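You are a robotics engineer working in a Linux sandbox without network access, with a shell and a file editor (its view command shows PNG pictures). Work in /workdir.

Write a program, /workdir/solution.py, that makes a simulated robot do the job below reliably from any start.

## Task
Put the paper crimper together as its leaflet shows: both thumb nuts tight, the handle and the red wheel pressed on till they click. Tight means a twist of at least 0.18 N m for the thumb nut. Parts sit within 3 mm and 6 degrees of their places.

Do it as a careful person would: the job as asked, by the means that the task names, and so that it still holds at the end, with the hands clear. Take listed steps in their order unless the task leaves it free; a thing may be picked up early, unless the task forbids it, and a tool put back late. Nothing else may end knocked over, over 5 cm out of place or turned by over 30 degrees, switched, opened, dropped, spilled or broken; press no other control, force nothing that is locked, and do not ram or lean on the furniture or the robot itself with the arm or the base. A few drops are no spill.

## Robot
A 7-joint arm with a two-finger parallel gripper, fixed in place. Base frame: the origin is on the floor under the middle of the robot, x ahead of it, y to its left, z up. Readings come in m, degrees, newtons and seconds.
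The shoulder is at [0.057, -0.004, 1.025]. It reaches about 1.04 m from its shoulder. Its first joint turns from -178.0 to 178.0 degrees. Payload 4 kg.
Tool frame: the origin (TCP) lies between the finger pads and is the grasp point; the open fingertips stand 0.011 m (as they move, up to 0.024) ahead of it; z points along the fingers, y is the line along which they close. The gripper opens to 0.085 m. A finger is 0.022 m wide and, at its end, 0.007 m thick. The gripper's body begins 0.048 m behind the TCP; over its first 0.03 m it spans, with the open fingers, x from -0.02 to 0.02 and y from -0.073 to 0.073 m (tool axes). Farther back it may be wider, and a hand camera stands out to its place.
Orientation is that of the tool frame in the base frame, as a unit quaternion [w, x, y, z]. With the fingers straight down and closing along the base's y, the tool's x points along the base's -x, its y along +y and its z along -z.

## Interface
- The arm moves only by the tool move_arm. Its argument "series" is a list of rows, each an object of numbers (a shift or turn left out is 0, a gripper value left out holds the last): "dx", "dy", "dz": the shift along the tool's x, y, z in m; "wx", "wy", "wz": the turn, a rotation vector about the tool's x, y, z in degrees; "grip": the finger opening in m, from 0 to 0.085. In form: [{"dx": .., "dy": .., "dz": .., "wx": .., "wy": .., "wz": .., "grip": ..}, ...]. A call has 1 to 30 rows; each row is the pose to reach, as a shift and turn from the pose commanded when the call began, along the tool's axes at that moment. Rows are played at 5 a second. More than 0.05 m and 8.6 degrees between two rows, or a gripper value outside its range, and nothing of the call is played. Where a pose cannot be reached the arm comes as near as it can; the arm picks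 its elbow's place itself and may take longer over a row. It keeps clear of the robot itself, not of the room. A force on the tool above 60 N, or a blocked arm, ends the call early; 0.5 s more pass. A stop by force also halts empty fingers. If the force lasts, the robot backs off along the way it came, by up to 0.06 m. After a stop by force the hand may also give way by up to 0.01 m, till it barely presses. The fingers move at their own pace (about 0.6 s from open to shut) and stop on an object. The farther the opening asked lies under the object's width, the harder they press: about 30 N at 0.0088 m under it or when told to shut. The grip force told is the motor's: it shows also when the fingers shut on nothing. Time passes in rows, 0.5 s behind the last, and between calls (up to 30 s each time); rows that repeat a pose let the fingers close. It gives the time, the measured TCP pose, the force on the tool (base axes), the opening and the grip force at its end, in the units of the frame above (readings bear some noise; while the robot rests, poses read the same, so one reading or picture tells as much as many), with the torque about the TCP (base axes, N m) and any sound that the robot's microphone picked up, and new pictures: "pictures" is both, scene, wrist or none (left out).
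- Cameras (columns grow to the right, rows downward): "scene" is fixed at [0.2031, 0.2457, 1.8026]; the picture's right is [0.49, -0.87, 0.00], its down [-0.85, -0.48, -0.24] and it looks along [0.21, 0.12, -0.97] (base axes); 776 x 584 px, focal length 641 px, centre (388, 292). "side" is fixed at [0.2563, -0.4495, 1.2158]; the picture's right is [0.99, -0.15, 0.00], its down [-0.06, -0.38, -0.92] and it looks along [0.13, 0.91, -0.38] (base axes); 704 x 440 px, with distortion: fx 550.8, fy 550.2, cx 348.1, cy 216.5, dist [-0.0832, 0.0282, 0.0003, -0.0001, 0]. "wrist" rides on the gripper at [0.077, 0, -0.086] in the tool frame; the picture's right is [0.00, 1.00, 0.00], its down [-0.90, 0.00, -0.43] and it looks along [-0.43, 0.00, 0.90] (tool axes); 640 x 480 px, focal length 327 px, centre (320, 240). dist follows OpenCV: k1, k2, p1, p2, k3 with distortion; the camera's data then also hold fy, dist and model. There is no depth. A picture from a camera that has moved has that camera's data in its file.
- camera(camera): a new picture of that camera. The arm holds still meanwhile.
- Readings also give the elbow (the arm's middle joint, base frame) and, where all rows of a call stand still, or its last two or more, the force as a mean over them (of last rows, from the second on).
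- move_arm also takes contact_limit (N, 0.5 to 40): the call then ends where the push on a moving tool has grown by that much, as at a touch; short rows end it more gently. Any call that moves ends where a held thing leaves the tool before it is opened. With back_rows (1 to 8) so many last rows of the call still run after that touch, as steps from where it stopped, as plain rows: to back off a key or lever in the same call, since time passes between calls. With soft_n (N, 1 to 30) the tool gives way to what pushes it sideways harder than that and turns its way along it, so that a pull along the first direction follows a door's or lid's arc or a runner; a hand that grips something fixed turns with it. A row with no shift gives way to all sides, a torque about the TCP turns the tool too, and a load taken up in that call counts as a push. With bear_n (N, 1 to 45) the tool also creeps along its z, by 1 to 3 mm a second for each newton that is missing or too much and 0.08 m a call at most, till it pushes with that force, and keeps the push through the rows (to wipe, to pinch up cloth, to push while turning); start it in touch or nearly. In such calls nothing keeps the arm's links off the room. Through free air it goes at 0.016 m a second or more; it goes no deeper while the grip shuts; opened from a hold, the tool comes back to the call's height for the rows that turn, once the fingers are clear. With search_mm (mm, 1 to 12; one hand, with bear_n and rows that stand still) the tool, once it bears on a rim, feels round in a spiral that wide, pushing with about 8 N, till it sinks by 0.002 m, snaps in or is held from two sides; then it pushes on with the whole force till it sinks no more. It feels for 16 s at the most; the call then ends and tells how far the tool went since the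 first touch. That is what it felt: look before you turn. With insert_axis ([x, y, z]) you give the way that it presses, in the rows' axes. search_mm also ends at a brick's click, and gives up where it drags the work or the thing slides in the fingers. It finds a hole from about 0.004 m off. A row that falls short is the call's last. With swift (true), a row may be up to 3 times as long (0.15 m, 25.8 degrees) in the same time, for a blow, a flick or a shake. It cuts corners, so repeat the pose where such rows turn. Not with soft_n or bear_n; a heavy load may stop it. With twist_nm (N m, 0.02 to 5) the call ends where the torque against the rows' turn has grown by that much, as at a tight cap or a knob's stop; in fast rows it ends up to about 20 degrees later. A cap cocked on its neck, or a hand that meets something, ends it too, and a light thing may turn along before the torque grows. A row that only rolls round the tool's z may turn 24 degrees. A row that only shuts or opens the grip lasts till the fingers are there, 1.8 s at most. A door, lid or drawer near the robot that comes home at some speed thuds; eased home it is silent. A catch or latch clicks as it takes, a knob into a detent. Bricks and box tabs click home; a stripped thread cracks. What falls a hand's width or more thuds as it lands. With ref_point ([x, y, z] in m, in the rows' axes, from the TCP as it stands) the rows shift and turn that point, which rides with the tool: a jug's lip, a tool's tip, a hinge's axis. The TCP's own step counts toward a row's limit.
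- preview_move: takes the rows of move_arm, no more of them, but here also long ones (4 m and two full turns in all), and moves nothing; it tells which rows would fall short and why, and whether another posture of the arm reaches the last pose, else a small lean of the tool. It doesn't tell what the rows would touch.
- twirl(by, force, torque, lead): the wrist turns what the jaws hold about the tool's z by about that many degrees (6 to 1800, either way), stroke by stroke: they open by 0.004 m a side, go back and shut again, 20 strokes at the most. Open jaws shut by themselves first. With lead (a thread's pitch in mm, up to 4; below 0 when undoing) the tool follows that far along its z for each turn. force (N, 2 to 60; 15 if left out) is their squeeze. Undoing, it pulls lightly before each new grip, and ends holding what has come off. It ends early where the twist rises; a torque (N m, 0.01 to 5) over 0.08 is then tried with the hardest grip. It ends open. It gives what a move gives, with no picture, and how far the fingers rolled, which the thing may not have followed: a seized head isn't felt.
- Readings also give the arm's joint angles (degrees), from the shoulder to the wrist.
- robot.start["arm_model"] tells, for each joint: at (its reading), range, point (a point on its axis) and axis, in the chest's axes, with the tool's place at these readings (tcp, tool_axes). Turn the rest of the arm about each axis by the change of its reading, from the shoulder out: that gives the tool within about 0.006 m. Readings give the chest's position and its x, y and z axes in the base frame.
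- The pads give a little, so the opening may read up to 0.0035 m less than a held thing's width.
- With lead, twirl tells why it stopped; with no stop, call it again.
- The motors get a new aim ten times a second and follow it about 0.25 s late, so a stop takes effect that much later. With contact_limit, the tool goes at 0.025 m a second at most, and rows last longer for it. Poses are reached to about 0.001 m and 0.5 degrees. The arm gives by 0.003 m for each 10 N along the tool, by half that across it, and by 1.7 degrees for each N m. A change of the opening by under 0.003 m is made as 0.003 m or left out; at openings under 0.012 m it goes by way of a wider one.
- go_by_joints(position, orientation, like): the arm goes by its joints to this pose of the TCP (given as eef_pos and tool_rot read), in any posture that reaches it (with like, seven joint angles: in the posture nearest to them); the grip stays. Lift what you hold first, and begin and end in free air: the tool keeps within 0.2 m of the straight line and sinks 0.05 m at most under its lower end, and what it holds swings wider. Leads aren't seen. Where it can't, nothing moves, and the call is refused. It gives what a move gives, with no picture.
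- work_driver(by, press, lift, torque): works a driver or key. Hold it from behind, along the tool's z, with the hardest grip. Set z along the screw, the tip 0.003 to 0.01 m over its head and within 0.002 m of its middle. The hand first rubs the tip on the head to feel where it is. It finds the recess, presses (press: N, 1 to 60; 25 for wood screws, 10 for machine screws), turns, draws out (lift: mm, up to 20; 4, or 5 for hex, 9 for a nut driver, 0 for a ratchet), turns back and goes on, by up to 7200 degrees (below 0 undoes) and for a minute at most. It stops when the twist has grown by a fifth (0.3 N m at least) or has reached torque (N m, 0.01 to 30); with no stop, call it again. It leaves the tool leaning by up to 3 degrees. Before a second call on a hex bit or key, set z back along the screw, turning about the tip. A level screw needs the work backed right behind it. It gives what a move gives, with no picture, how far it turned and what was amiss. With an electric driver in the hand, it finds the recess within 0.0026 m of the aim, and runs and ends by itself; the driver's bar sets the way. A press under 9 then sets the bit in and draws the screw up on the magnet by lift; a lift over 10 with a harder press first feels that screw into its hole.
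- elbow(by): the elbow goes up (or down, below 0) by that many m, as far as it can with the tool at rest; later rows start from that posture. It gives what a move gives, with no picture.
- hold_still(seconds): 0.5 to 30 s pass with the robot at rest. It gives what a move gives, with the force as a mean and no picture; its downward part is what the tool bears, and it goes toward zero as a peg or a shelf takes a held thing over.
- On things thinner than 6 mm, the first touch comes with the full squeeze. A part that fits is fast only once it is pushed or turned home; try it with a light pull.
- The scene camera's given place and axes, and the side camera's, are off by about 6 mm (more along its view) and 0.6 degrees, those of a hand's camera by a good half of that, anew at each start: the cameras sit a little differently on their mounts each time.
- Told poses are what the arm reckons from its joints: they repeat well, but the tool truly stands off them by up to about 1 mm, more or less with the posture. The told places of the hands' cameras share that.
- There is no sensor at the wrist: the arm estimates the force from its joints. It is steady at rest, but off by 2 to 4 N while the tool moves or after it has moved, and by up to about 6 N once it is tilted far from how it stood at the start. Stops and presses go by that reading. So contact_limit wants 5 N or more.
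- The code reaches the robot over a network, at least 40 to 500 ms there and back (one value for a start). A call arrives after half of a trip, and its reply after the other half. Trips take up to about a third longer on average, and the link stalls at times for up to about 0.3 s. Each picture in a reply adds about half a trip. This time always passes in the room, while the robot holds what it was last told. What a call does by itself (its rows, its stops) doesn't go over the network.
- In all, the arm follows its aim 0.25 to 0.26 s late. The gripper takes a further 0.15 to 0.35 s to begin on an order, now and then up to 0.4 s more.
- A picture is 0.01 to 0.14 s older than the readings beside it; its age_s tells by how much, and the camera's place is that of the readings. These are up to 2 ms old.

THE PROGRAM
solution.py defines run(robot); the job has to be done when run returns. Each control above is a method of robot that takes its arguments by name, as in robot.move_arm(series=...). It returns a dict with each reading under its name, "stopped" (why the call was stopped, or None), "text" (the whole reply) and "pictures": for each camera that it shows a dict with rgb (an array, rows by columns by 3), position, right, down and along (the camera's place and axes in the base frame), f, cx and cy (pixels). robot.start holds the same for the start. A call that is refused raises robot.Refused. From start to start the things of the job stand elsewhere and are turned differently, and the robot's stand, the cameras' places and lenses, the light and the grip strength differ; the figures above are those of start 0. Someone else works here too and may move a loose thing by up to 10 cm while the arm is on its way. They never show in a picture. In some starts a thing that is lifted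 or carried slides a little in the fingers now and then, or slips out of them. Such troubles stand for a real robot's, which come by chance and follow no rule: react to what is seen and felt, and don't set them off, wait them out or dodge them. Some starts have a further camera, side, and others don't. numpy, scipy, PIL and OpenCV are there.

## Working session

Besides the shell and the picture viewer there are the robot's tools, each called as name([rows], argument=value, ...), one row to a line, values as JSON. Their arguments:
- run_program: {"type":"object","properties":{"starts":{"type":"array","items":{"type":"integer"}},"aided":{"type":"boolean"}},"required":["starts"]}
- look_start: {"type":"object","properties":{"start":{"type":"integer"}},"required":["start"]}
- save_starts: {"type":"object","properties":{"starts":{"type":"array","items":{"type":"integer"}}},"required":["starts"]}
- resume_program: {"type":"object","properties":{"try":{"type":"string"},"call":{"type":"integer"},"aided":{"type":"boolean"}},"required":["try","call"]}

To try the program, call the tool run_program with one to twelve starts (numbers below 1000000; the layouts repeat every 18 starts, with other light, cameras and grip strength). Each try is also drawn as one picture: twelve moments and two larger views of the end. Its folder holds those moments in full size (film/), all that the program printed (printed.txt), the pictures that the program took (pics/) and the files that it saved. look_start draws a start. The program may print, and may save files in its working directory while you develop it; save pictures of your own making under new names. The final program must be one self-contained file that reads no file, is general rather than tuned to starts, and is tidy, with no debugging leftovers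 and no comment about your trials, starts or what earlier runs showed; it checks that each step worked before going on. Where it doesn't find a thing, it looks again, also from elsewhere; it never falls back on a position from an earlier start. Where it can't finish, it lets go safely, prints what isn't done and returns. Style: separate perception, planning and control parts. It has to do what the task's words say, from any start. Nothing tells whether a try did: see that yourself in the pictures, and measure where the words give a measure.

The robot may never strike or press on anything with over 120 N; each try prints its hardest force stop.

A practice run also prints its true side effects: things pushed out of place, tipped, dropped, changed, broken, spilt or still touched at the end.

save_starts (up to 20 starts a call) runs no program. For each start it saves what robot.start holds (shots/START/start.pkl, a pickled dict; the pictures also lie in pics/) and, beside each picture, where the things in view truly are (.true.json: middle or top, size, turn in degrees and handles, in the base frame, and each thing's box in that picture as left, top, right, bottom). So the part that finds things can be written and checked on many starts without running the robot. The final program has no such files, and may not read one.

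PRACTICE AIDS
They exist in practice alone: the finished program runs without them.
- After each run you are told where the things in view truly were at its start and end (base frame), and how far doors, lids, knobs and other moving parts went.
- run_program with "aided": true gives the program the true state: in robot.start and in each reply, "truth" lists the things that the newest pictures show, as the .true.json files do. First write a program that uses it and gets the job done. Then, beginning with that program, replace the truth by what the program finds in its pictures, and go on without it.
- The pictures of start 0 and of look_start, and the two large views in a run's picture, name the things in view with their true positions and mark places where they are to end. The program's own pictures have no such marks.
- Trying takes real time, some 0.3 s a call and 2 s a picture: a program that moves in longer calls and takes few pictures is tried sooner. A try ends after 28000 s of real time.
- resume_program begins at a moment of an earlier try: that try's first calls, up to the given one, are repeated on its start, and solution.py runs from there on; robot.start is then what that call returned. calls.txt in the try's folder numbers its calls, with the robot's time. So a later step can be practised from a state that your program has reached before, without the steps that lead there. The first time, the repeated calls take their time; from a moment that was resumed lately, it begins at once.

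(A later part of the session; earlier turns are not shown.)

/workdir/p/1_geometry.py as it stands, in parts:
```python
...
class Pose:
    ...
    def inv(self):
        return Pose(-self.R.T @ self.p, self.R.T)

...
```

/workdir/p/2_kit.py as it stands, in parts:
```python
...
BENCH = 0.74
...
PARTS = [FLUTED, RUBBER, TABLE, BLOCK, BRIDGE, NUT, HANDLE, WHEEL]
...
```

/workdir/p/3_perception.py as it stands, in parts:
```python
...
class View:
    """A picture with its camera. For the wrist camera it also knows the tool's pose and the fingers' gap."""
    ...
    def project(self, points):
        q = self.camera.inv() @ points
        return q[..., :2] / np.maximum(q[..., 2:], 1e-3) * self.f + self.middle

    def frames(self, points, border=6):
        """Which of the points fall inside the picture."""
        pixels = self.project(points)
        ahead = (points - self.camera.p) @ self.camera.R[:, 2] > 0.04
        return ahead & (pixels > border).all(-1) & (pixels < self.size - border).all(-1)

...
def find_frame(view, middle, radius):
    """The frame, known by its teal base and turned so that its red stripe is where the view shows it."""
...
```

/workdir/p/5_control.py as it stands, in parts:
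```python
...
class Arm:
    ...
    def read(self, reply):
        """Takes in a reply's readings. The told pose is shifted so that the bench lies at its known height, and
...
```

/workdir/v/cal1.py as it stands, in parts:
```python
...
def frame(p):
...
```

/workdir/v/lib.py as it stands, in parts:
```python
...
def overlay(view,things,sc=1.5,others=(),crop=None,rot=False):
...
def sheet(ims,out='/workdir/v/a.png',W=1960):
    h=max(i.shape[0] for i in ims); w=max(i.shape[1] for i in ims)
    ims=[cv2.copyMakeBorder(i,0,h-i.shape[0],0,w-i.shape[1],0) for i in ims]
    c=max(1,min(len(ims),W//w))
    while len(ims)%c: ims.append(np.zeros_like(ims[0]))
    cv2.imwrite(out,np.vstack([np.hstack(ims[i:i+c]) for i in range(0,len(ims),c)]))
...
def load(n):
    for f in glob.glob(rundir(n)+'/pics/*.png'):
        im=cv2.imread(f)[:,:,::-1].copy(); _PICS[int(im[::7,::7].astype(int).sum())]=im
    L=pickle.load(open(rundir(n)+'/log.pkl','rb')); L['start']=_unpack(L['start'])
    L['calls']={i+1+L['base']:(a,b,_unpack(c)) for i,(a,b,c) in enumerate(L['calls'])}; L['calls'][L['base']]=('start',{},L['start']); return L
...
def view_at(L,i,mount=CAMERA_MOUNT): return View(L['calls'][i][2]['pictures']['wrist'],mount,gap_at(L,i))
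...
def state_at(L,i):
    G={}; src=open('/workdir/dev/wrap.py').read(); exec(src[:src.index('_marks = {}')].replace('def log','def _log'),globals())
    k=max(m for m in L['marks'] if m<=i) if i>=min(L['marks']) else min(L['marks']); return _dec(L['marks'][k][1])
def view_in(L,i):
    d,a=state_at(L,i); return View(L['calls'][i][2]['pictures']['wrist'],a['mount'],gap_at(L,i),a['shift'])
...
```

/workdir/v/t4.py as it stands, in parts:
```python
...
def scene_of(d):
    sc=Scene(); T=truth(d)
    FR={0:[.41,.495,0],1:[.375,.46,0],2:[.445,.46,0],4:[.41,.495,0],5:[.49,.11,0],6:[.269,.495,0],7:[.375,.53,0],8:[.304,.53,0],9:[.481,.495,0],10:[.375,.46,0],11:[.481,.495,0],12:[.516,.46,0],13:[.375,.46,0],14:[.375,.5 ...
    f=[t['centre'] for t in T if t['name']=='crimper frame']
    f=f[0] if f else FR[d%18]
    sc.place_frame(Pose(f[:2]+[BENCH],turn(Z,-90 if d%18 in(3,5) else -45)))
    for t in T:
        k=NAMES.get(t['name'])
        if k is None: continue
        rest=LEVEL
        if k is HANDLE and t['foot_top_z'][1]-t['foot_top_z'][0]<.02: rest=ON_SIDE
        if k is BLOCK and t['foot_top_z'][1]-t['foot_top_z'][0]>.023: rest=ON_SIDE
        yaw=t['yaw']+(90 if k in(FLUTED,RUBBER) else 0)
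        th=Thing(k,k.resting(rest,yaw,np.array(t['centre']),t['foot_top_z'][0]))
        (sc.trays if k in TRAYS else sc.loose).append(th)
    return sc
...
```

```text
truly, at the start (base frame, m): fluted roller middle [0.081, 0.639, 0.762], turned -130.0 degrees; rubber roller middle [0.131, 0.689, 0.762], turned -124.0 degrees; bridge plate middle [0.006, 0.581, 0.76], turned -53.0 degrees; feed table middle [0.52, 0.317, 0.753], turned -41.0 degrees; bearing block middle [0.252, 0.342, 0.75], turned -143.0 degrees; bearing block middle [0.275, 0.304, 0.75], turned 117.0 degrees; feed table middle [0.468, 0.258, 0.753], turned -41.0 degrees; bearing block middle [0.48, 0.134, 0.754], turned -125.0 degrees; bearing block middle [0.411, 0.152, 0.754], turned 65.0 degrees; thumb nut middle [0.441, 0.087, 0.752], turned 117.0 degrees; thumb nut middle [0.524, 0.053, 0.752], turned -174.0 degrees; carrying handle middle [0.522, 0.141, 0.762], turned -41.0 degrees; turning wheel middle [0.573, 0.199, 0.757], turned -68.0 degrees; fittings tray middle [0.497, 0.203, 0.746], turned -41.0 degrees
truly, at the end (base frame, m): fluted roller middle [0.309, 0.451, 0.782], turned -135.0 degrees; rubber roller middle [0.301, 0.458, 0.818], turned 44.0 degrees; bridge plate middle [0.003, 0.579, 0.76], turned -53.0 degrees; feed table middle [0.268, 0.425, 0.803], turned 135.0 degrees; bearing block middle [0.25, 0.511, 0.8], turned 135.0 degrees; bearing block middle [0.25, 0.51, 0.836], turned 135.0 degrees; feed table middle [0.336, 0.491, 0.803], turned -45.0 degrees; bearing block middle [0.354, 0.405, 0.8], turned 135.0 degrees; bearing block middle [0.411, 0.153, 0.754], turned 65.0 degrees; thumb nut middle [0.442, 0.087, 0.752], turned 117.0 degrees; thumb nut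 middle [0.524, 0.053, 0.752], turned -174.0 degrees; carrying handle middle [0.522, 0.141, 0.762], turned -41.0 degrees; turning wheel middle [0.573, 0.199, 0.757], turned -68.0 degrees; crimper frame middle [0.302, 0.458, 0.804], turned -45.0 degrees; crimper leaflet middle [0.46, 0.62, 0.873], turned -46.0 degrees; roller tray middle [0.059, 0.621, 0.751], turned -53.0 degrees
3.3 80.7 -2.  61.8 64.2] [66.87 37.73  0.   80.86  0.   61.41 62.82] [0.52 0.22]
[253] travel [ 91.8  40.2  34.4  81.8 -24.   65.3 -43.8] [ 72.52  37.73   0.    80.86  -0.    61.41 -62.82] [1.01 0.43]
[253] askew [246.94 512.39 818.74] 134.2329 [-0.09  1.   -0.02] 0.7316
[253] ===== upper right bearing block 1344.3 [91.8, 40.2, 34.4, 81.8, -24.0, 65.3, -43.8]
upper right bearing block: it can't be gripped
[253] SETBACK [219.48 508.28 898.02]
[255] travel [ 83.3  33.2  36.3  77.2 -19.2  75.6 -31.9] [ 62.26  30.98   0.    76.22  -0.    72.8  -47.26] [0.77 0.41]
[256] travel [ 96.   50.   33.1  39.7 -24.9  95.2 -60.7] [ 85.88  48.27   0.    39.93  -0.    91.8  -70.88] [0.45 0.23]
[257] travel [ 56.   30.9  48.5  81.5 -23.4  78.1 -36.5] [ 27.09  25.91   0.    80.48  -0.    73.61 -57.09] [2.29 0.39]
[257]   seen roller tray [ 59.07 620.39 746.88] 128 [ 0. -0.  1.] 0.71
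[257]   seen fittings tray [498.44 203.63 747.39] 139 [0. 0. 1.] 0.69
[257]   seen turning wheel [573.58 200.64 756.99] 0 [-0. -0.  1.] 1.0
[257]   seen thumb nut [526.17  53.83 751.99] -48 [-0. -0.  1.] 0.98
[257]   seen carrying handle [523.96 141.65 761.87] 139 [ 0. -0.  1.] 0.93
[257]   seen bridge plate [  4.4  577.83 760.3 ] 128 [0. 0. 1.] 0.87
[258] travel [76.1 34.3  5.4 73.2 -3.  72.7 61.6] [73.13 34.21  0.   73.73  0.   72.06 59.45] [2.54 0.27]
[259] travel [ 90.6  36.2  33.8  74.6 -20.1  74.9 -44.4] [ 72.03  34.21   0.    73.73  -0.    72.06 -59.45] [1.15 0.2 ]
[259] stray [244.75 516.94 816.  ] 135.0
[260] travel [70.3 37.9  5.1 80.7 -3.7 61.7 65.8] [67.51 38.03  0.   80.9   0.   61.07 62.82] [0.99 0.26]
[261] travel [ 93.1  40.8  35.2  81.8 -24.5  65.1 -44.1] [ 73.15  38.03   0.    80.9   -0.    61.07 -62.82] [0.94 0.19]
[261] askew [250.1  511.65 839.11] 137.9966 [ 0.07 -0.06  1.  ] 0.7461
[261] stray [253.51 517.3  864.  ] 0.0
[262] travel [70.  35.4  6.  75.6 -3.8 69.2 65.5] [66.69 35.62  0.   75.79  0.   68.6  62.8 ] [1.04 0.08]
[263] travel [ 91.5  38.2  34.8  76.3 -21.5  72.3 -46.4] [ 72.29  35.62   0.    75.79  -0.    68.6  -62.8 ] [0.78 0.36]
[263] askew [251.71 510.37 837.45] 134.6043 [-0.12 -0.    0.99] 0.7909
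[263] ===== upper right bearing block 1433.7 [91.5, 38.2, 34.8, 76.3, -21.5, 72.3, -46.4]
[263] grasp 1.4014 True lean 7.0623 0.0263 0.0196
[264] travel [ 87.8  40.1  28.8  69.8 -11.9  76.3 -17. ] [ 73.26  38.74   0.    69.05   6.49  75.53 -30.45] [1.18 0.28]
upper right bearing block: it isn't where it was
[264] SETBACK [250.53 511.95 949.95]
[264] end; cpu 620.6794

start 17: the program ran to its end; ended at 868 s after 156 calls; force stops 0; side effects: none; picture: runs/009_start17/film.png
truly, at the start (base frame, m): fluted roller middle [0.185, 0.538, 0.762], turned -105.0 degrees; rubber roller middle [0.22, 0.599, 0.762], turned -97.0 degrees; bridge plate middle [0.1, 0.445, 0.76], turned 166.0 degrees; feed table middle [0.626, 0.214, 0.753], turned -48.0 degrees; bearing block middle [0.503, 0.118, 0.754], turned -60.0 degrees; bearing block middle [0.383, 0.181, 0.75], turned -23.0 degrees; feed table middle [0.568, 0.162, 0.753], turned -48.0 degrees; bearing block middle [0.65, 0.124, 0.754], turned -39.0 degrees; bearing block middle [0.637, -0.009, 0.754], turned -128.0 degrees; thumb nut middle [0.519, 0.037, 0.752], turned 31.0 degrees; thumb nut middle [0.574, -0.027, 0.752], turned -48.0 degrees; carrying handle middle [0.614, 0.048, 0.751], turned 66.0 degrees; turning wheel middle [0.685, 0.089, 0.757], turned -48.0 degrees; fittings tray middle [0.591, 0.104, 0.746], turned -48.0 degrees
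truly, at the end (base frame, m): fluted roller middle [0.417, 0.347, 0.782], turned -135.0 degrees; rubber roller middle [0.409, 0.354, 0.818], turned 45.0 degrees; bridge plate middle [0.1, 0.445, 0.76], turned 166.0 degrees; feed table middle [0.377, 0.321, 0.803], turned 135.0 degrees; bearing block middle [0.521, 0.166, 0.754], turned -50.0 degrees; bearing block middle [0.462, 0.301, 0.8], turned 135.0 degrees; feed table middle [0.443, 0.387, 0.803], turned -45.0 degrees; bearing block middle [0.65, 0.124, 0.754], turned -39.0 degrees; bearing block middle [0.358, 0.406, 0.8], turned 135.0 degrees; thumb nut middle [0.519, 0.037, 0.752], turned 31.0 degrees; thumb nut middle [0.574, -0.027, 0.752], turned -48.0 degrees; carrying handle middle [0.614, 0.048, 0.751], turned 66.0 degrees; turning wheel middle [0.685, 0.089, 0.757], turned -48.0 degrees; fittings tray middle [0.591, 0.104, 0.746], turned -48.0 degrees; crimper frame middle [0.41, 0.354, 0.804], turned -45.0 degrees; crimper leaflet middle [0.53, 0.578, 0.873], turned -41.0 degrees
9.1  46.8 -54.9] [ 22.94  36.51   0.    97.62  -0.    45.88 -63.17] [1.33 0.43]
[146] travel [  2.6  38.6 -21.7  97.2  18.7  47.6  46.7] [16.61 36.51  0.   97.62  0.   45.88 63.17] [0.88 0.57]
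[146] askew [521.73 167.57 753.13] 128.6437 [ 0.13  0.99 -0.09] 0.7774
[146] ===== upper left bearing block 792.3 [2.6, 38.6, -21.7, 97.2, 18.7, 47.6, 46.7]
[146] grasp 11.1519 False lean 8.8446 0.0 0.0196
[147] travel [  8.6  43.  -13.9  84.2   4.9  61.1  17.2] [16.63 41.89  0.   84.97 -5.66 60.62 25.43] [0.31 0.41]
upper left bearing block: it isn't where it was
[147] SETBACK [524.71 166.9  843.82]
[149] travel [ 32.2  29.6 -20.3  80.3  10.2  71.6   6.6] [45.16 28.28  0.   80.74  0.   70.98 14.84] [1.78 0.34]
[150] travel [ 63.7  38.2 -24.3  62.4  14.6  82.3 -10.4] [75.58 35.88  0.   63.35 -0.   80.78 -0.58] [0.93 0.29]
[151] travel [ 12.2  36.2  -1.7  62.4   1.1  81.4 -13.5] [ 13.17  35.93   0.    63.32  -0.    80.75 -13.17] [2.25 0.24]
[151]   seen roller tray [169.05 520.63 745.63] 141 [0. 0. 1.] 0.7
[151]   seen fittings tray [592.33 104.28 747.12] 132 [0. 0. 1.] 0.56
[151]   seen turning wheel [686.04  88.62 757.  ] 0 [ 0. -0.  1.] 1.0
[151]   seen carrying handle [614.44  48.34 750.87] 66 [0. 1. 0.] 0.99
[151]   seen thumb nut [574.42 -26.52 751.98] -1 [-0. -0.  1.] 0.98
[151]   seen thumb nut [519.25  38.   751.98] 3 [0. 0. 1.] 0.98
[151]   seen bearing block [522.05 166.7  754.01] 130 [-0.  0.  1.] 0.93
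[151]   seen bridge plate [100.53 446.96 760.27] 166 [ 0. -0.  1.] 0.91
[151]   seen bearing block [650.77 124.33 754.  ] 141 [ 0. -0.  1.] 0.89
[152] travel [  7.2  30.6 -21.4  82.5  11.6  69.1  50. ] [20.43 28.79  0.   83.19  0.   68.02 59.41] [0.41 0.21]
[153] travel [ 23.5  28.6   7.3  83.3  -4.1  68.2 -56. ] [ 19.24  28.79   0.    83.19  -0.    68.02 -59.41] [0.94 0.46]
[153] stray [522.6  166.14 759.  ] 120.0
[154] travel [  2.7  38.5 -21.5  96.7  18.3  48.5  47.8] [16.6  36.33  0.   97.24  0.   46.43 63.16] [1.68 0.5 ]
[155] travel [ 29.8  36.1  11.   97.8  -9.3  46.8 -54.7] [ 22.92  36.33   0.    97.24  -0.    46.43 -63.16] [0.85 0.39]
[155] askew [523.92 166.1  751.51] 130.0486 [-0.14  0.99 -0.02] 0.6932
[155] ===== upper left bearing block 848.5 [29.8, 36.1, 11.0, 97.8, -9.3, 46.8, -54.7]
[155] grasp 11.7212 False lean 7.9354 0.0 0.0196
[156] travel [21.6 37.3 -5.2 94.4 14.8 49.1  4.3] [25.02 36.9   0.   95.19 10.72 47.61  7.73] [0.56 0.48]
upper left bearing block: it isn't where it was
[156] SETBACK [522.47 169.29 844.54]
[156] end; cpu 414.7774
```

```bash
cd /workdir && for s in 1 2 4 6 7 8 10 12 13 15 16 17; do echo "== $s"; grep -v '^\[' runs/009_start$s/printed.txt | uniq -c | head -12; grep SETBACK runs/009_start$s/printed.txt | cut -d' ' -f1 | tr '\n' ' '; echo; done
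```

```text
== 1
      1 fluted roller: it doesn't go in
      3 fluted roller: it has slid too far in the fingers
      1 fluted roller: it doesn't go in
      2 fluted roller: it has slid too far in the fingers
[36] [73] [111] [143] [191] [233] [267] 
== 2
      1 upper right bearing block: it can't be gripped
[80] 
== 4
      1 upper right bearing block: it wasn't found
      1 carrying handle: it isn't between the fingers
[73] [139] 
== 6
      1 upper right bearing block: it wasn't found
      1 right thumb nut: the nut isn't between the fingers
      6 right thumb nut: it is caught on something
[69] [119] [133] [147] [161] [185] [201] [217] 
== 7
      1 upper left bearing block: it wasn't found
      1 upper right bearing block: it wasn't found
      2 upper right bearing block: it can't be gripped
      7 carrying handle: it can't be gripped
[65] [82] [90] [98] [156] [164] [172] [180] [188] [196] [204] 
== 8
      1 fluted roller: it doesn't go in
      1 fluted roller: the arm stopped short (stopped in row 8: the force on the tool passed its limit at 60 N (the readings are from after the stop); the commanded pose is now the measured one)
      5 fluted roller: the grip missed it
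[32] [33] [52] [67] [82] [96] [109] 
== 10
      1 lower left bearing block: it doesn't go in
      1 lower left bearing block: it isn't where it was
      1 lower left bearing block: the grip missed it
      1 upper left bearing block: it wasn't found
      1 upper right bearing block: it wasn't found
      1 upper right bearing block: the bearing block left the fingers
[52] [63] [77] [113] [131] [144] 
== 12
      1 lower right bearing block: it wasn't found
      6 lower right bearing block: it can't be gripped
[46] [54] [62] [70] [78] [88] [96] 
== 13
      1 upper left bearing block: it doesn't sit right
      6 upper left bearing block: it doesn't go in
[80] [108] [137] [165] [195] [224] [255] 
== 15
      1 front feed table: the feed table left the fingers
      1 upper right bearing block: the bearing block left the fingers
      1 upper right bearing block: it can't be gripped
      1 upper right bearing block: the grip missed it
      4 upper right bearing block: it isn't where it was
[30] [92] [100] [114] [123] [132] [141] [150] 
== 16
      1 fluted roller: it doesn't go in
      1 lower left bearing block: it isn't between the fingers
      1 lower left bearing block: it isn't where it was
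      2 lower left bearing block: the bearing block left the fingers
      1 lower right bearing block: it wasn't found
      2 lower right bearing block: it isn't where it was
      1 upper left bearing block: it wasn't found
      1 upper right bearing block: it wasn't found
      5 upper right bearing block: it can't be gripped
      1 upper right bearing block: it isn't where it was
[29] [74] [91] [106] [121] [144] [153] [164] [191] [209] [217] [225] [233] [245] [253] [264] 
== 17
      2 lower left bearing block: it isn't where it was
      1 lower left bearing block: it isn't between the fingers
      1 lower left bearing block: it isn't where it was
      7 upper left bearing block: it isn't where it was
[36] [45] [56] [65] [102] [111] [120] [129] [138] [147] [156] 
```

```bash
cd /workdir && head -60 runs/009_start1/printed.txt | cut -c1-190
```

```text
[2] travel [ 79.7  42.7  47.8  65.7 -30.2  83.5 -70. ] [ 57.24  37.7    0.    64.34  -0.    77.96 -90.24] [1.14 0.16]
[3] travel [ 70.   38.5  26.5  65.7 -16.5  79.4  11.7] [57.   37.35  0.   64.99 -0.   77.67 -0.  ] [0.91 0.25]
[4] travel [59.7 37.8  6.  64.1 -3.6 78.4 92.8] [56.76 37.7   0.   64.34  0.   77.96 90.24] [0.48 0.17]
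[4] frame [366.25 468.19 740.25] -44.3671 mount [-0.26 -1.3  -0.49 -3.91  5.32 -8.67] 0.4386
[5] travel [ 82.   47.8  -5.8  41.    4.   91.3 109.3] [ 84.18  47.75   0.    41.03   0.    91.22 110.82] [0.91 0.31]
[6] travel [ 36.   32.   12.7  70.5  -6.9  78.4 111. ] [ 29.32  32.05   0.    70.26   0.    77.7  105.68] [1.71 0.26]
[6]   seen roller tray [146.8  639.92 746.17] 144 [ 0. -0.  1.] 0.56
[6]   seen fittings tray [559.46 221.07 746.3 ] 135 [-0.  0.  1.] 0.44
[6]   seen turning wheel [635.98 224.17 756.99] 3 [0. 0. 1.] 1.0
[6]   seen feed table [532.67 277.42 752.85] 136 [-0.  0.  1.] 0.99
[6]   seen thumb nut [525.27  87.3  751.99] -3 [-0. -0.  1.] 0.97
[6]   seen carrying handle [588.48 138.83 751.03] 21 [-0.  1.  0.] 0.97
[6]   seen thumb nut [496.88 165.17 751.99] -1 [ 0. -0.  1.] 0.96
[6]   seen bridge plate [106.1  581.45 760.28] 145 [-0.  0.  1.] 0.96
[6]   seen feed table [587.51 333.73 753.2 ] 136 [-0. -0.  1.] 0.96
[6]   seen bearing block [451.21 176.32 753.98] 135 [-0.  0.  1.] 0.88
[6]   seen rubber roller [193.13 722.77 762.01] 145 [-0. -0.  1.] 0.86
[6]   seen bearing block [390.19 277.5  750.  ] 58 [ 0. -0.  1.] 0.81
[6]   seen bearing block [516.88 213.14 753.98] 1 [ 0. -0.  1.] 0.81
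[6]   seen fluted roller [161.35 659.16 761.8 ] -35 [0. 0. 1.] 0.61
[6] ===== fluted roller 34.1 [36.0, 32.0, 12.7, 70.5, -6.9, 78.4, 111.0]
[6] grasp 1.6519 True lean 0.0084 15.0 0.035
[7] travel [84.3 60.6  7.1 44.5 -6.1 75.3 65.2] [81.9  60.59  0.   44.07  0.01 75.35 62.68] [3.54 0.38]
[7] hover fluted roller [162.6  656.82 761.65] 0.6447 0.0027 0.112
[9] down [-0.13 -0.22  0.12] [-0.99 -0.26  0.34] 0.6356
[9] both [-0.77  0.2   0.98]
[10] closed 0.0352 36.3 [-0.3 -0.4 -1.2]
[11] ===== fluted roller held 53.5 [84.1, 61.6, 7.4, 47.4, -7.1, 71.4, 66.6]
[12] travel [57.7 53.6  7.4 53.5 -7.9 88.1 84.1] [55.03 53.75  0.   52.91 -2.56 88.12 80.77] [1.91 0.17]
[12] load fluted roller [ 1.12 -0.49 -0.98] slide [-0.01  0.04 -0.01] [ 0.    0.06 -0.03] q [0.7  0.75 0.77]
[12] align [365.99 468.74 740.02] -44.4616 0.2722 [ -1.36   1.55 -13.8 ] 0.1214 [ 0.   0.2 -4. ]
[13] load fluted roller [ 1.12 -0.49 -0.98] slide [-0.02 -0.05 -0.1 ] [ 0.    0.73 -0.17] q [0.7  0.68 0.72]
[13] align [365.77 468.54 740.3 ] -44.5452 0.2289 [-2.1   0.08 -2.95] 0.528 [ 2.3 -1.3  0.9]
[14] load fluted roller [ 1.12 -0.49 -0.98] SLID [ 0.6   0.15 -0.67] [-0.02  3.44 -0.57] q [0.7  0.49 0.84]
[14] align [365.54 468.54 740.3 ] -44.5861 0.2234 [-2.32  0.27 -0.71] 3.4225 [ 7.8 -0.3  1. ]
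[15] load fluted roller [ 1.71 -0.34 -1.65] SLID [ 0.2  -0.05 -1.16] [ 0.    4.43 -0.03] q [0.7  0.57 0.79]
[15] align [365.59 468.68 740.39] -44.5269 0.2172 [-1.36  0.28 -0.8 ] 4.5578 [ 6.5 -3.3  1.6]
[17] STOP move_arm stopped in row 6: the force on the tool changed by as much as was asked; the commanded pose now lies on the ro
[17] enter 76.4638 [ 0.2 -0.3 -4.9]
[18] STOP move_arm stopped in row 3: it sank and bears again, or is held from two sides; the commanded pose is now the measured o
[18] grope [-0.0021, -0.0016, -0.0286] [0.1 1.2 0.1]
[19] load fluted roller [ 1.91 -0.39 -2.82] SLID [-2.64 -0.05 -1.45] [-0.06 23.22 -0.14] q [0.7  0.28 0.7 ]
[19] entered 94.6227 [ 2.47 -3.84 49.45]
[20] load fluted roller [-0.79 -0.44 -4.28] slide [ 0.02  0.09 -0.21] [-0.03 -0.02 -0.05] q [0.7  0.66 0.66]
[20] align [365.8  468.59 740.24] -44.5096 0.2446 [-2.05  3.62 -7.31] 31.2544 [ 0.   1.8 -5.9]
[21] load fluted roller [-0.79 -0.44 -4.28] slide [ 1.72  0.14 -2.  ] [-0.    0.99 -0.03] q [0.7  0.49 0.63]
[21] align [365.81 467.72 739.59] -44.5739 0.1643 [-1.11 -0.71 -3.48] 0.5662 [ 0.6 -1.9  0.8]
[22] load fluted roller [-0.79 -0.44 -4.28] SLID [ 0.98 -0.09 -0.58] [-0.06  3.58 -0.08] q [0.7  0.37 0.6 ]
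[22] align [365.94 467.57 739.72] -44.5711 0.1682 [ 0.92 -0.23  0.66] 3.4439 [ 0.6 -2.1  0.6]
[23] load fluted roller [ 0.19 -0.54 -4.85] SLID [-0.49 -0.04 -1.66] [0.08 3.78 0.12] q [0.7  0.35 0.62]
[23] align [366.02 467.36 740.  ] -44.5249 0.2272 [ 1.18 -1.35 -1.  ] 3.8224 [-1.2 -4.  -0.9]
[25] STOP move_arm stopped in row 11: the force on the tool changed by as much as was asked; the commanded pose now lies on the r
[25] enter 65.6422 [ 2.3  2.3 -5.7]
[26] STOP move_arm stopped in row 3: it sank and bears again, or is held from two sides; the commanded pose is now the measured o
[26] grope [0.0007, -0.0031, -0.0611] [ 0.4  0.  -1.4]
[27] load fluted roller [-0.31 -0.58 -6.51] SLID [ 1.1  -0.03  2.72] [0.07 0.13 0.08] q [0.7  0.44 0.63]
[27] entered 11.0732 [ 4.96 -5.36  1.06]
[28] load fluted roller [ 0.79 -0.6  -3.79] slide [-0.5   0.01 -0.29] [ 0.05 -0.53  0.07] q [0.7  0.75 0.72]
[28] align [366.   467.22 739.75] -44.4869 0.1339 [-5.15  4.23 -7.24] 5.5725 [-0.8  1.1 -6.5]
[29] load fluted roller [ 0.79 -0.6  -3.79] slide [-0.6  -0.06 -0.36] [ 0.06 -0.55  0.09] q [0.7  0.77 0.75]
```

```bash
cd /workdir && grep -H ' frame \[' runs/009_*/printed.txt | cut -c1-150; cat > v/t6.py <<'E'
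exec(open('/workdir/v/lib.py').read())
ims=[]
for n in sys.argv[1:]:
    L=load(n); print(n,[(i,L['calls'][i][0]) for i in range(6)])
    ov=View(L['calls'][1][2]['pictures']['scene']); fr=find_frame(ov,np.array([.3,.1,BENCH]),.7); print(fr and (fr.pose.p,fr.pose.yaw,fr.quality))
    views=[view_at(L,i) for i in range(2,9) if 'wrist' in (L['calls'][i][2].get('pictures') or {})][:3]
    for v in views:
        f=find_frame(v,fr.pose.p,.1); print('  ',f and (f.pose.p,f.pose.yaw,f.quality)); ims.append(overlay(v,[f or fr],1))
sheet(ims)
E
python3 v/t6.py 9_1 9_8
```

```text
runs/009_start1/printed.txt:[4] frame [366.25 468.19 740.25] -44.3671 mount [-0.26 -1.3  -0.49 -3.91  5.32 -8.67] 0.4386
runs/009_start1/printed.txt:[81] frame [375.47 456.18 738.88] -45.8288 mount [-1.53  0.93  0.37  0.59  8.74  3.51] 0.439
runs/009_start10/printed.txt:[4] frame [374.95 460.65 740.12] -43.9884 mount [  1.78   0.68  -0.91  -4.18   1.28 -15.84] 0.8277
runs/009_start12/printed.txt:[5] frame [515.63 460.56 740.01] -45.039 mount [ 4.72  1.54 -1.13  2.04 -5.04  3.56] 0.9031
runs/009_start13/printed.txt:[4] frame [374.88 460.84 742.44] -45.0108 mount [-3.24  0.35  4.99  1.22 -8.12  1.07] 0.8535
runs/009_start15/printed.txt:[5] frame [303.87 460.08 740.22] -44.9358 mount [ 1.41  0.79 -3.42  6.86  9.25  8.8 ] 0.8857
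runs/009_start16/printed.txt:[4] frame [308.88 460.58 741.38] -45.5771 mount [-4.81  1.22  2.97 -4.52 14.44 13.77] 0.4855
runs/009_start16/printed.txt:[37] frame [303.24 458.14 740.73] -45.181 mount [-4.93  1.89  4.09 -5.16  3.24 -8.  ] 0.8986
runs/009_start17/printed.txt:[5] frame [411.01 354.09 740.88] -45.1983 mount [-2.92  4.4   2.79  1.92  3.1   9.01] 0.8934
runs/009_start2/printed.txt:[5] frame [444.39 459.43 740.11] -44.9422 mount [-1.05 -2.65 -4.22  2.77 -2.9   5.53] 0.8658
runs/009_start4/printed.txt:[4] frame [409.96 495.22 740.91] -45.0982 mount [ 1.84 -2.69  3.24 -2.97  2.25  1.52] 0.8926
runs/009_start6/printed.txt:[4] frame [268.21 494.69 741.68] -45.204 mount [-1.55 -0.5   4.47  1.18  3.17 -0.43] 0.8879
runs/009_start6/printed.txt:[171] frame [266.76 488.16 740.49] -48.4792 mount [ -2.98  -2.69   2.17  -4.91  10.81 -10.78] 0.749
runs/009_start7/printed.txt:[4] frame [373.76 529.58 739.84] -44.9987 mount [ 1.07 -2.02  0.46  6.76 -5.26 -1.71] 0.8606
runs/009_start8/printed.txt:[4] frame [309.42 525.18 741.61] -44.8893 mount [ 1.63 -1.12  4.24 -5.33 -5.31 -0.59] 0.5129
runs/009_start8/printed.txt:[41] frame [304.78 529.81 741.7 ] -44.1909 mount [ -3.99  -4.24   3.23  -5.64  -8.77 -10.35] 0.8882
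9_1 [(0, 'start'), (1, 'camera'), (2, 'move_arm'), (3, 'move_arm'), (4, 'move_arm'), (5, 'move_arm')]
NoneTraceback (most recent call last):
  File "/workdir/v/t6.py", line 8, in <module>
    f=find_frame(v,fr.pose.p,.1); print('  ',f and (f.pose.p,f.pose.yaw,f.quality)); ims.append(overlay(v,[f or fr],1))
                   ^^^^^^^
AttributeError: 'NoneType' object has no attribute 'pose'
```

View /workdir/v/a.png

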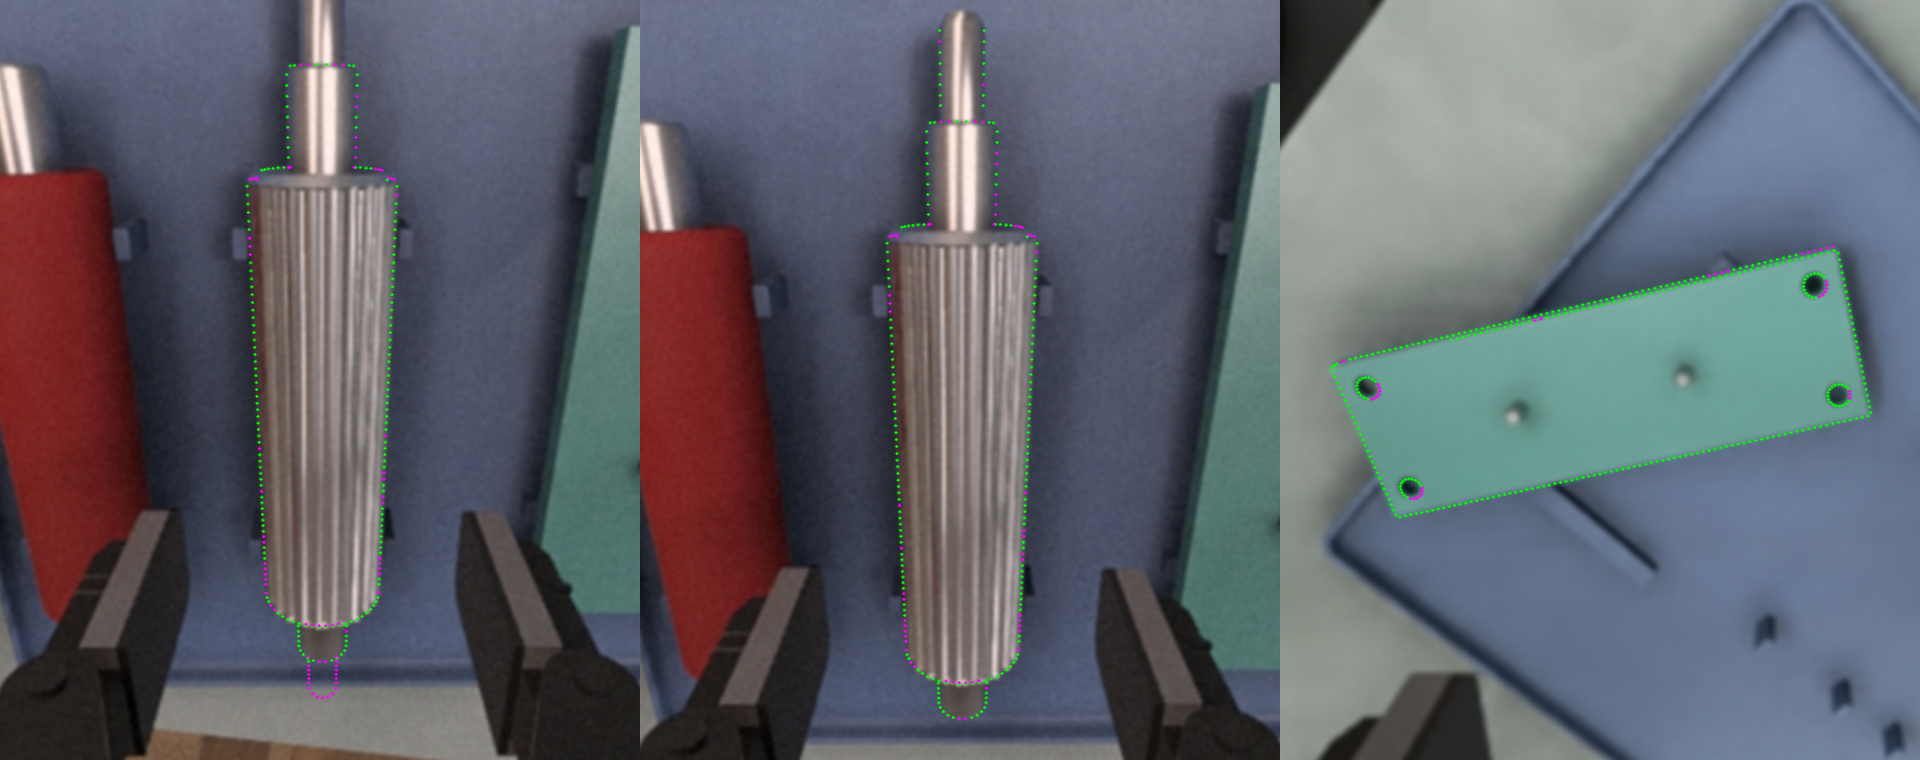

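```bash
cd /workdir && cat > v/t6.py <<'E'
exec(open('/workdir/v/lib.py').read())
ims=[]
for n in sys.argv[1:]:
    L=load(n); M=np.array([.3,.1,BENCH])
    ov=View(L['calls'][1][2]['pictures']['scene']); fr=find_frame(ov,M,.7); print(n,fr and (fr.pose.p,fr.pose.yaw,fr.quality))
    fr=fr or find_frame(view_at(L,0),M,.7); print(fr and (fr.pose.p,fr.pose.yaw,fr.quality))
    views=[view_at(L,i) for i in range(2,9) if 'wrist' in (L['calls'][i][2].get('pictures') or {})][:3]
    for v in views:
        f=find_frame(v,fr.pose.p,.1); print('  ',f and (f.pose.p*1e3,f.pose.yaw,f.quality)); ims.append(overlay(v,[f or fr],1))
sheet(ims)
E
python3 v/t6.py 9_1 9_8 9_16
```

```text
9_1 None
(array([0.37, 0.47, 0.74]), -44.78814891984959, 0.3160229516651993)
   (array([365.61, 469.09, 737.89]), -44.825640838317234, 0.42843324993438997)
   (array([372.85, 459.36, 738.41]), -44.960973700770616, 0.8137505151660286)
   (array([375.75, 458.35, 738.21]), -44.892222761612146, 0.8368231553372759)
9_8 (array([0.3 , 0.54, 0.74]), -45.012909842046625, 0.8141109227102539)
(array([0.3 , 0.54, 0.74]), -45.012909842046625, 0.8141109227102539)
   (array([309.24, 524.51, 737.95]), -45.76743046370373, 0.5832742868720693)
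   (array([310.89, 531.82, 737.86]), -46.14796154095685, 0.43838203824688626)
   (array([300.45, 535.  , 737.99]), -45.63577467331352, 0.5831280705206013)
9_16 (array([0.3 , 0.44, 0.74]), -45.04889629222223, 0.8126442780145138)
(array([0.3 , 0.44, 0.74]), -45.04889629222223, 0.8126442780145138)
   (array([311.03, 462.03, 737.9 ]), -44.141006864916314, 0.5434606071926638)
   None
   (array([299.62, 459.4 , 737.99]), -45.593371423651746, 0.6157789159698723)
```

View /workdir/v/a.png

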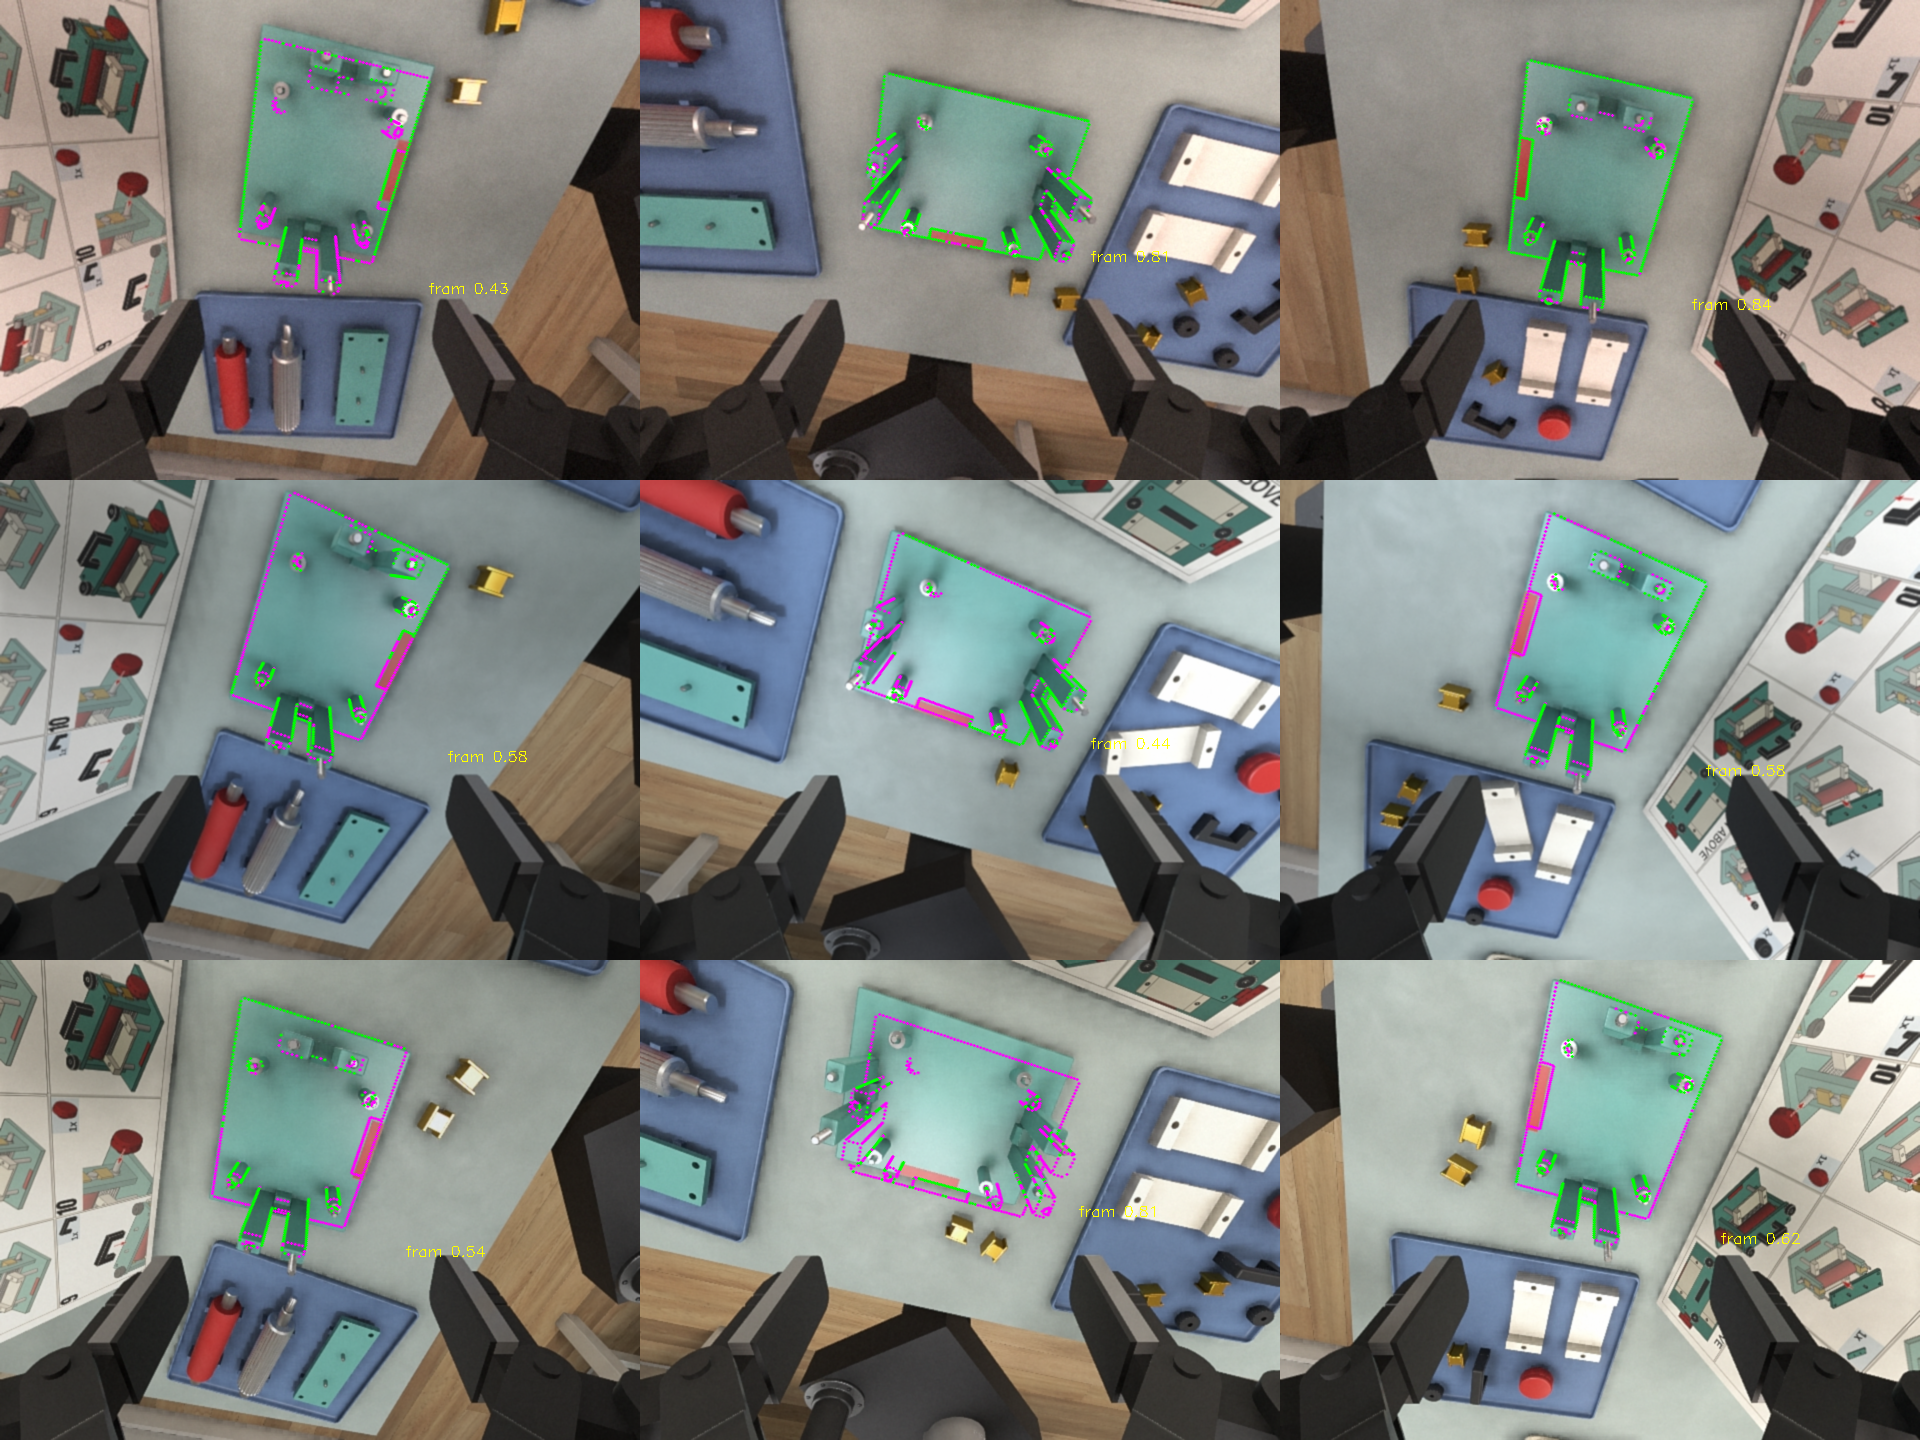

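```bash
cd /workdir && cat > v/t7.py <<'E'
"truth things missed by the first survey, with crops"
exec(open('/workdir/v/lib.py').read())
ims=[]
for n in sys.argv[1:]:
    L=load(n); m=min(L['marks']); old=state_at(L,m)[0]['scene']
    idx=[i for i in range(1,m+1) if 'wrist' in (L['calls'][i][2].get('pictures') or {})]; T={}
    for i in [0]+idx:
        for t in L['calls'][i][2].get('truth',[]): T[tuple(t['centre'])]=t
    for t in T.values():
        if t['name'] in [k.name for k in PARTS] and not any(o.kind.name==t['name'] and np.linalg.norm(o.centre-t['centre'])<.008 for o in old.loose):
            print(n,t['name'],t['centre'],t['yaw'],t['foot_top_z'],(old.frame.pose.inv()@t['centre'])*1e3)
            for i in idx[-2:]:
                v=view_in(L,i); u=v.project(np.array(t['centre']))
                if v.frames(np.array([t['centre']]))[0]:
                    im=cv2.copyMakeBorder(np.clip(v.image,0,255).astype(np.uint8)[:,:,::-1],60,60,60,60,0); x,y=u.astype(int)
                    c=cv2.resize(im[y:y+120,x:x+120],None,fx=2.5,fy=2.5,interpolation=cv2.INTER_CUBIC); cv2.putText(c,n,(5,20),0,.6,(0,255,255)); ims.append(c)
sheet(ims)
E
python3 v/t7.py 9_1 9_2 9_4 9_6 9_7 9_8 9_10 9_12 9_13 9_15 9_16 9_17
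```

```text
9_1 bearing block [0.356, 0.326, 0.75] 143.0 [0.74, 0.76] [  92.1  -108.82   10.  ]
9_4 bearing block [0.452, 0.344, 0.75] -43.0 [0.74, 0.76] [136.79 -76.97  10.  ]
9_6 bearing block [0.297, 0.326, 0.75] 52.0 [0.74, 0.76] [139.99 -98.42  10.  ]
9_7 bearing block [0.353, 0.39, 0.75] 27.0 [0.74, 0.76] [  84.01 -113.38   10.  ]
9_7 bearing block [0.384, 0.292, 0.754] 141.0 [0.744, 0.764] [ 175.23 -160.76   14.  ]
9_8 bearing block [0.29, 0.382, 0.75] 140.0 [0.74, 0.76] [  87.29 -115.15   10.  ]
9_10 bearing block [0.448, 0.267, 0.754] -50.0 [0.744, 0.764] [187.05 -88.6   14.  ]
9_12 bearing block [0.558, 0.212, 0.754] -44.0 [0.744, 0.764] [ 205.81 -145.66   14.  ]
9_12 bearing block [0.637, 0.215, 0.754] -44.0 [0.744, 0.764] [259.51 -87.64  14.  ]
9_12 bearing block [0.598, 0.174, 0.754] -44.0 [0.744, 0.764] [ 260.97 -144.21   14.  ]
9_13 bearing block [0.406, 0.293, 0.75] 177.0 [0.74, 0.76] [140.71 -96.65  10.  ]
9_17 thumb nut [0.519, 0.037, 0.752] 31.0 [0.744, 0.76] [ 301.09 -146.82   12.  ]
9_17 thumb nut [0.574, -0.027, 0.752] -48.0 [0.744, 0.76] [ 385.25 -152.89   12.  ]
```

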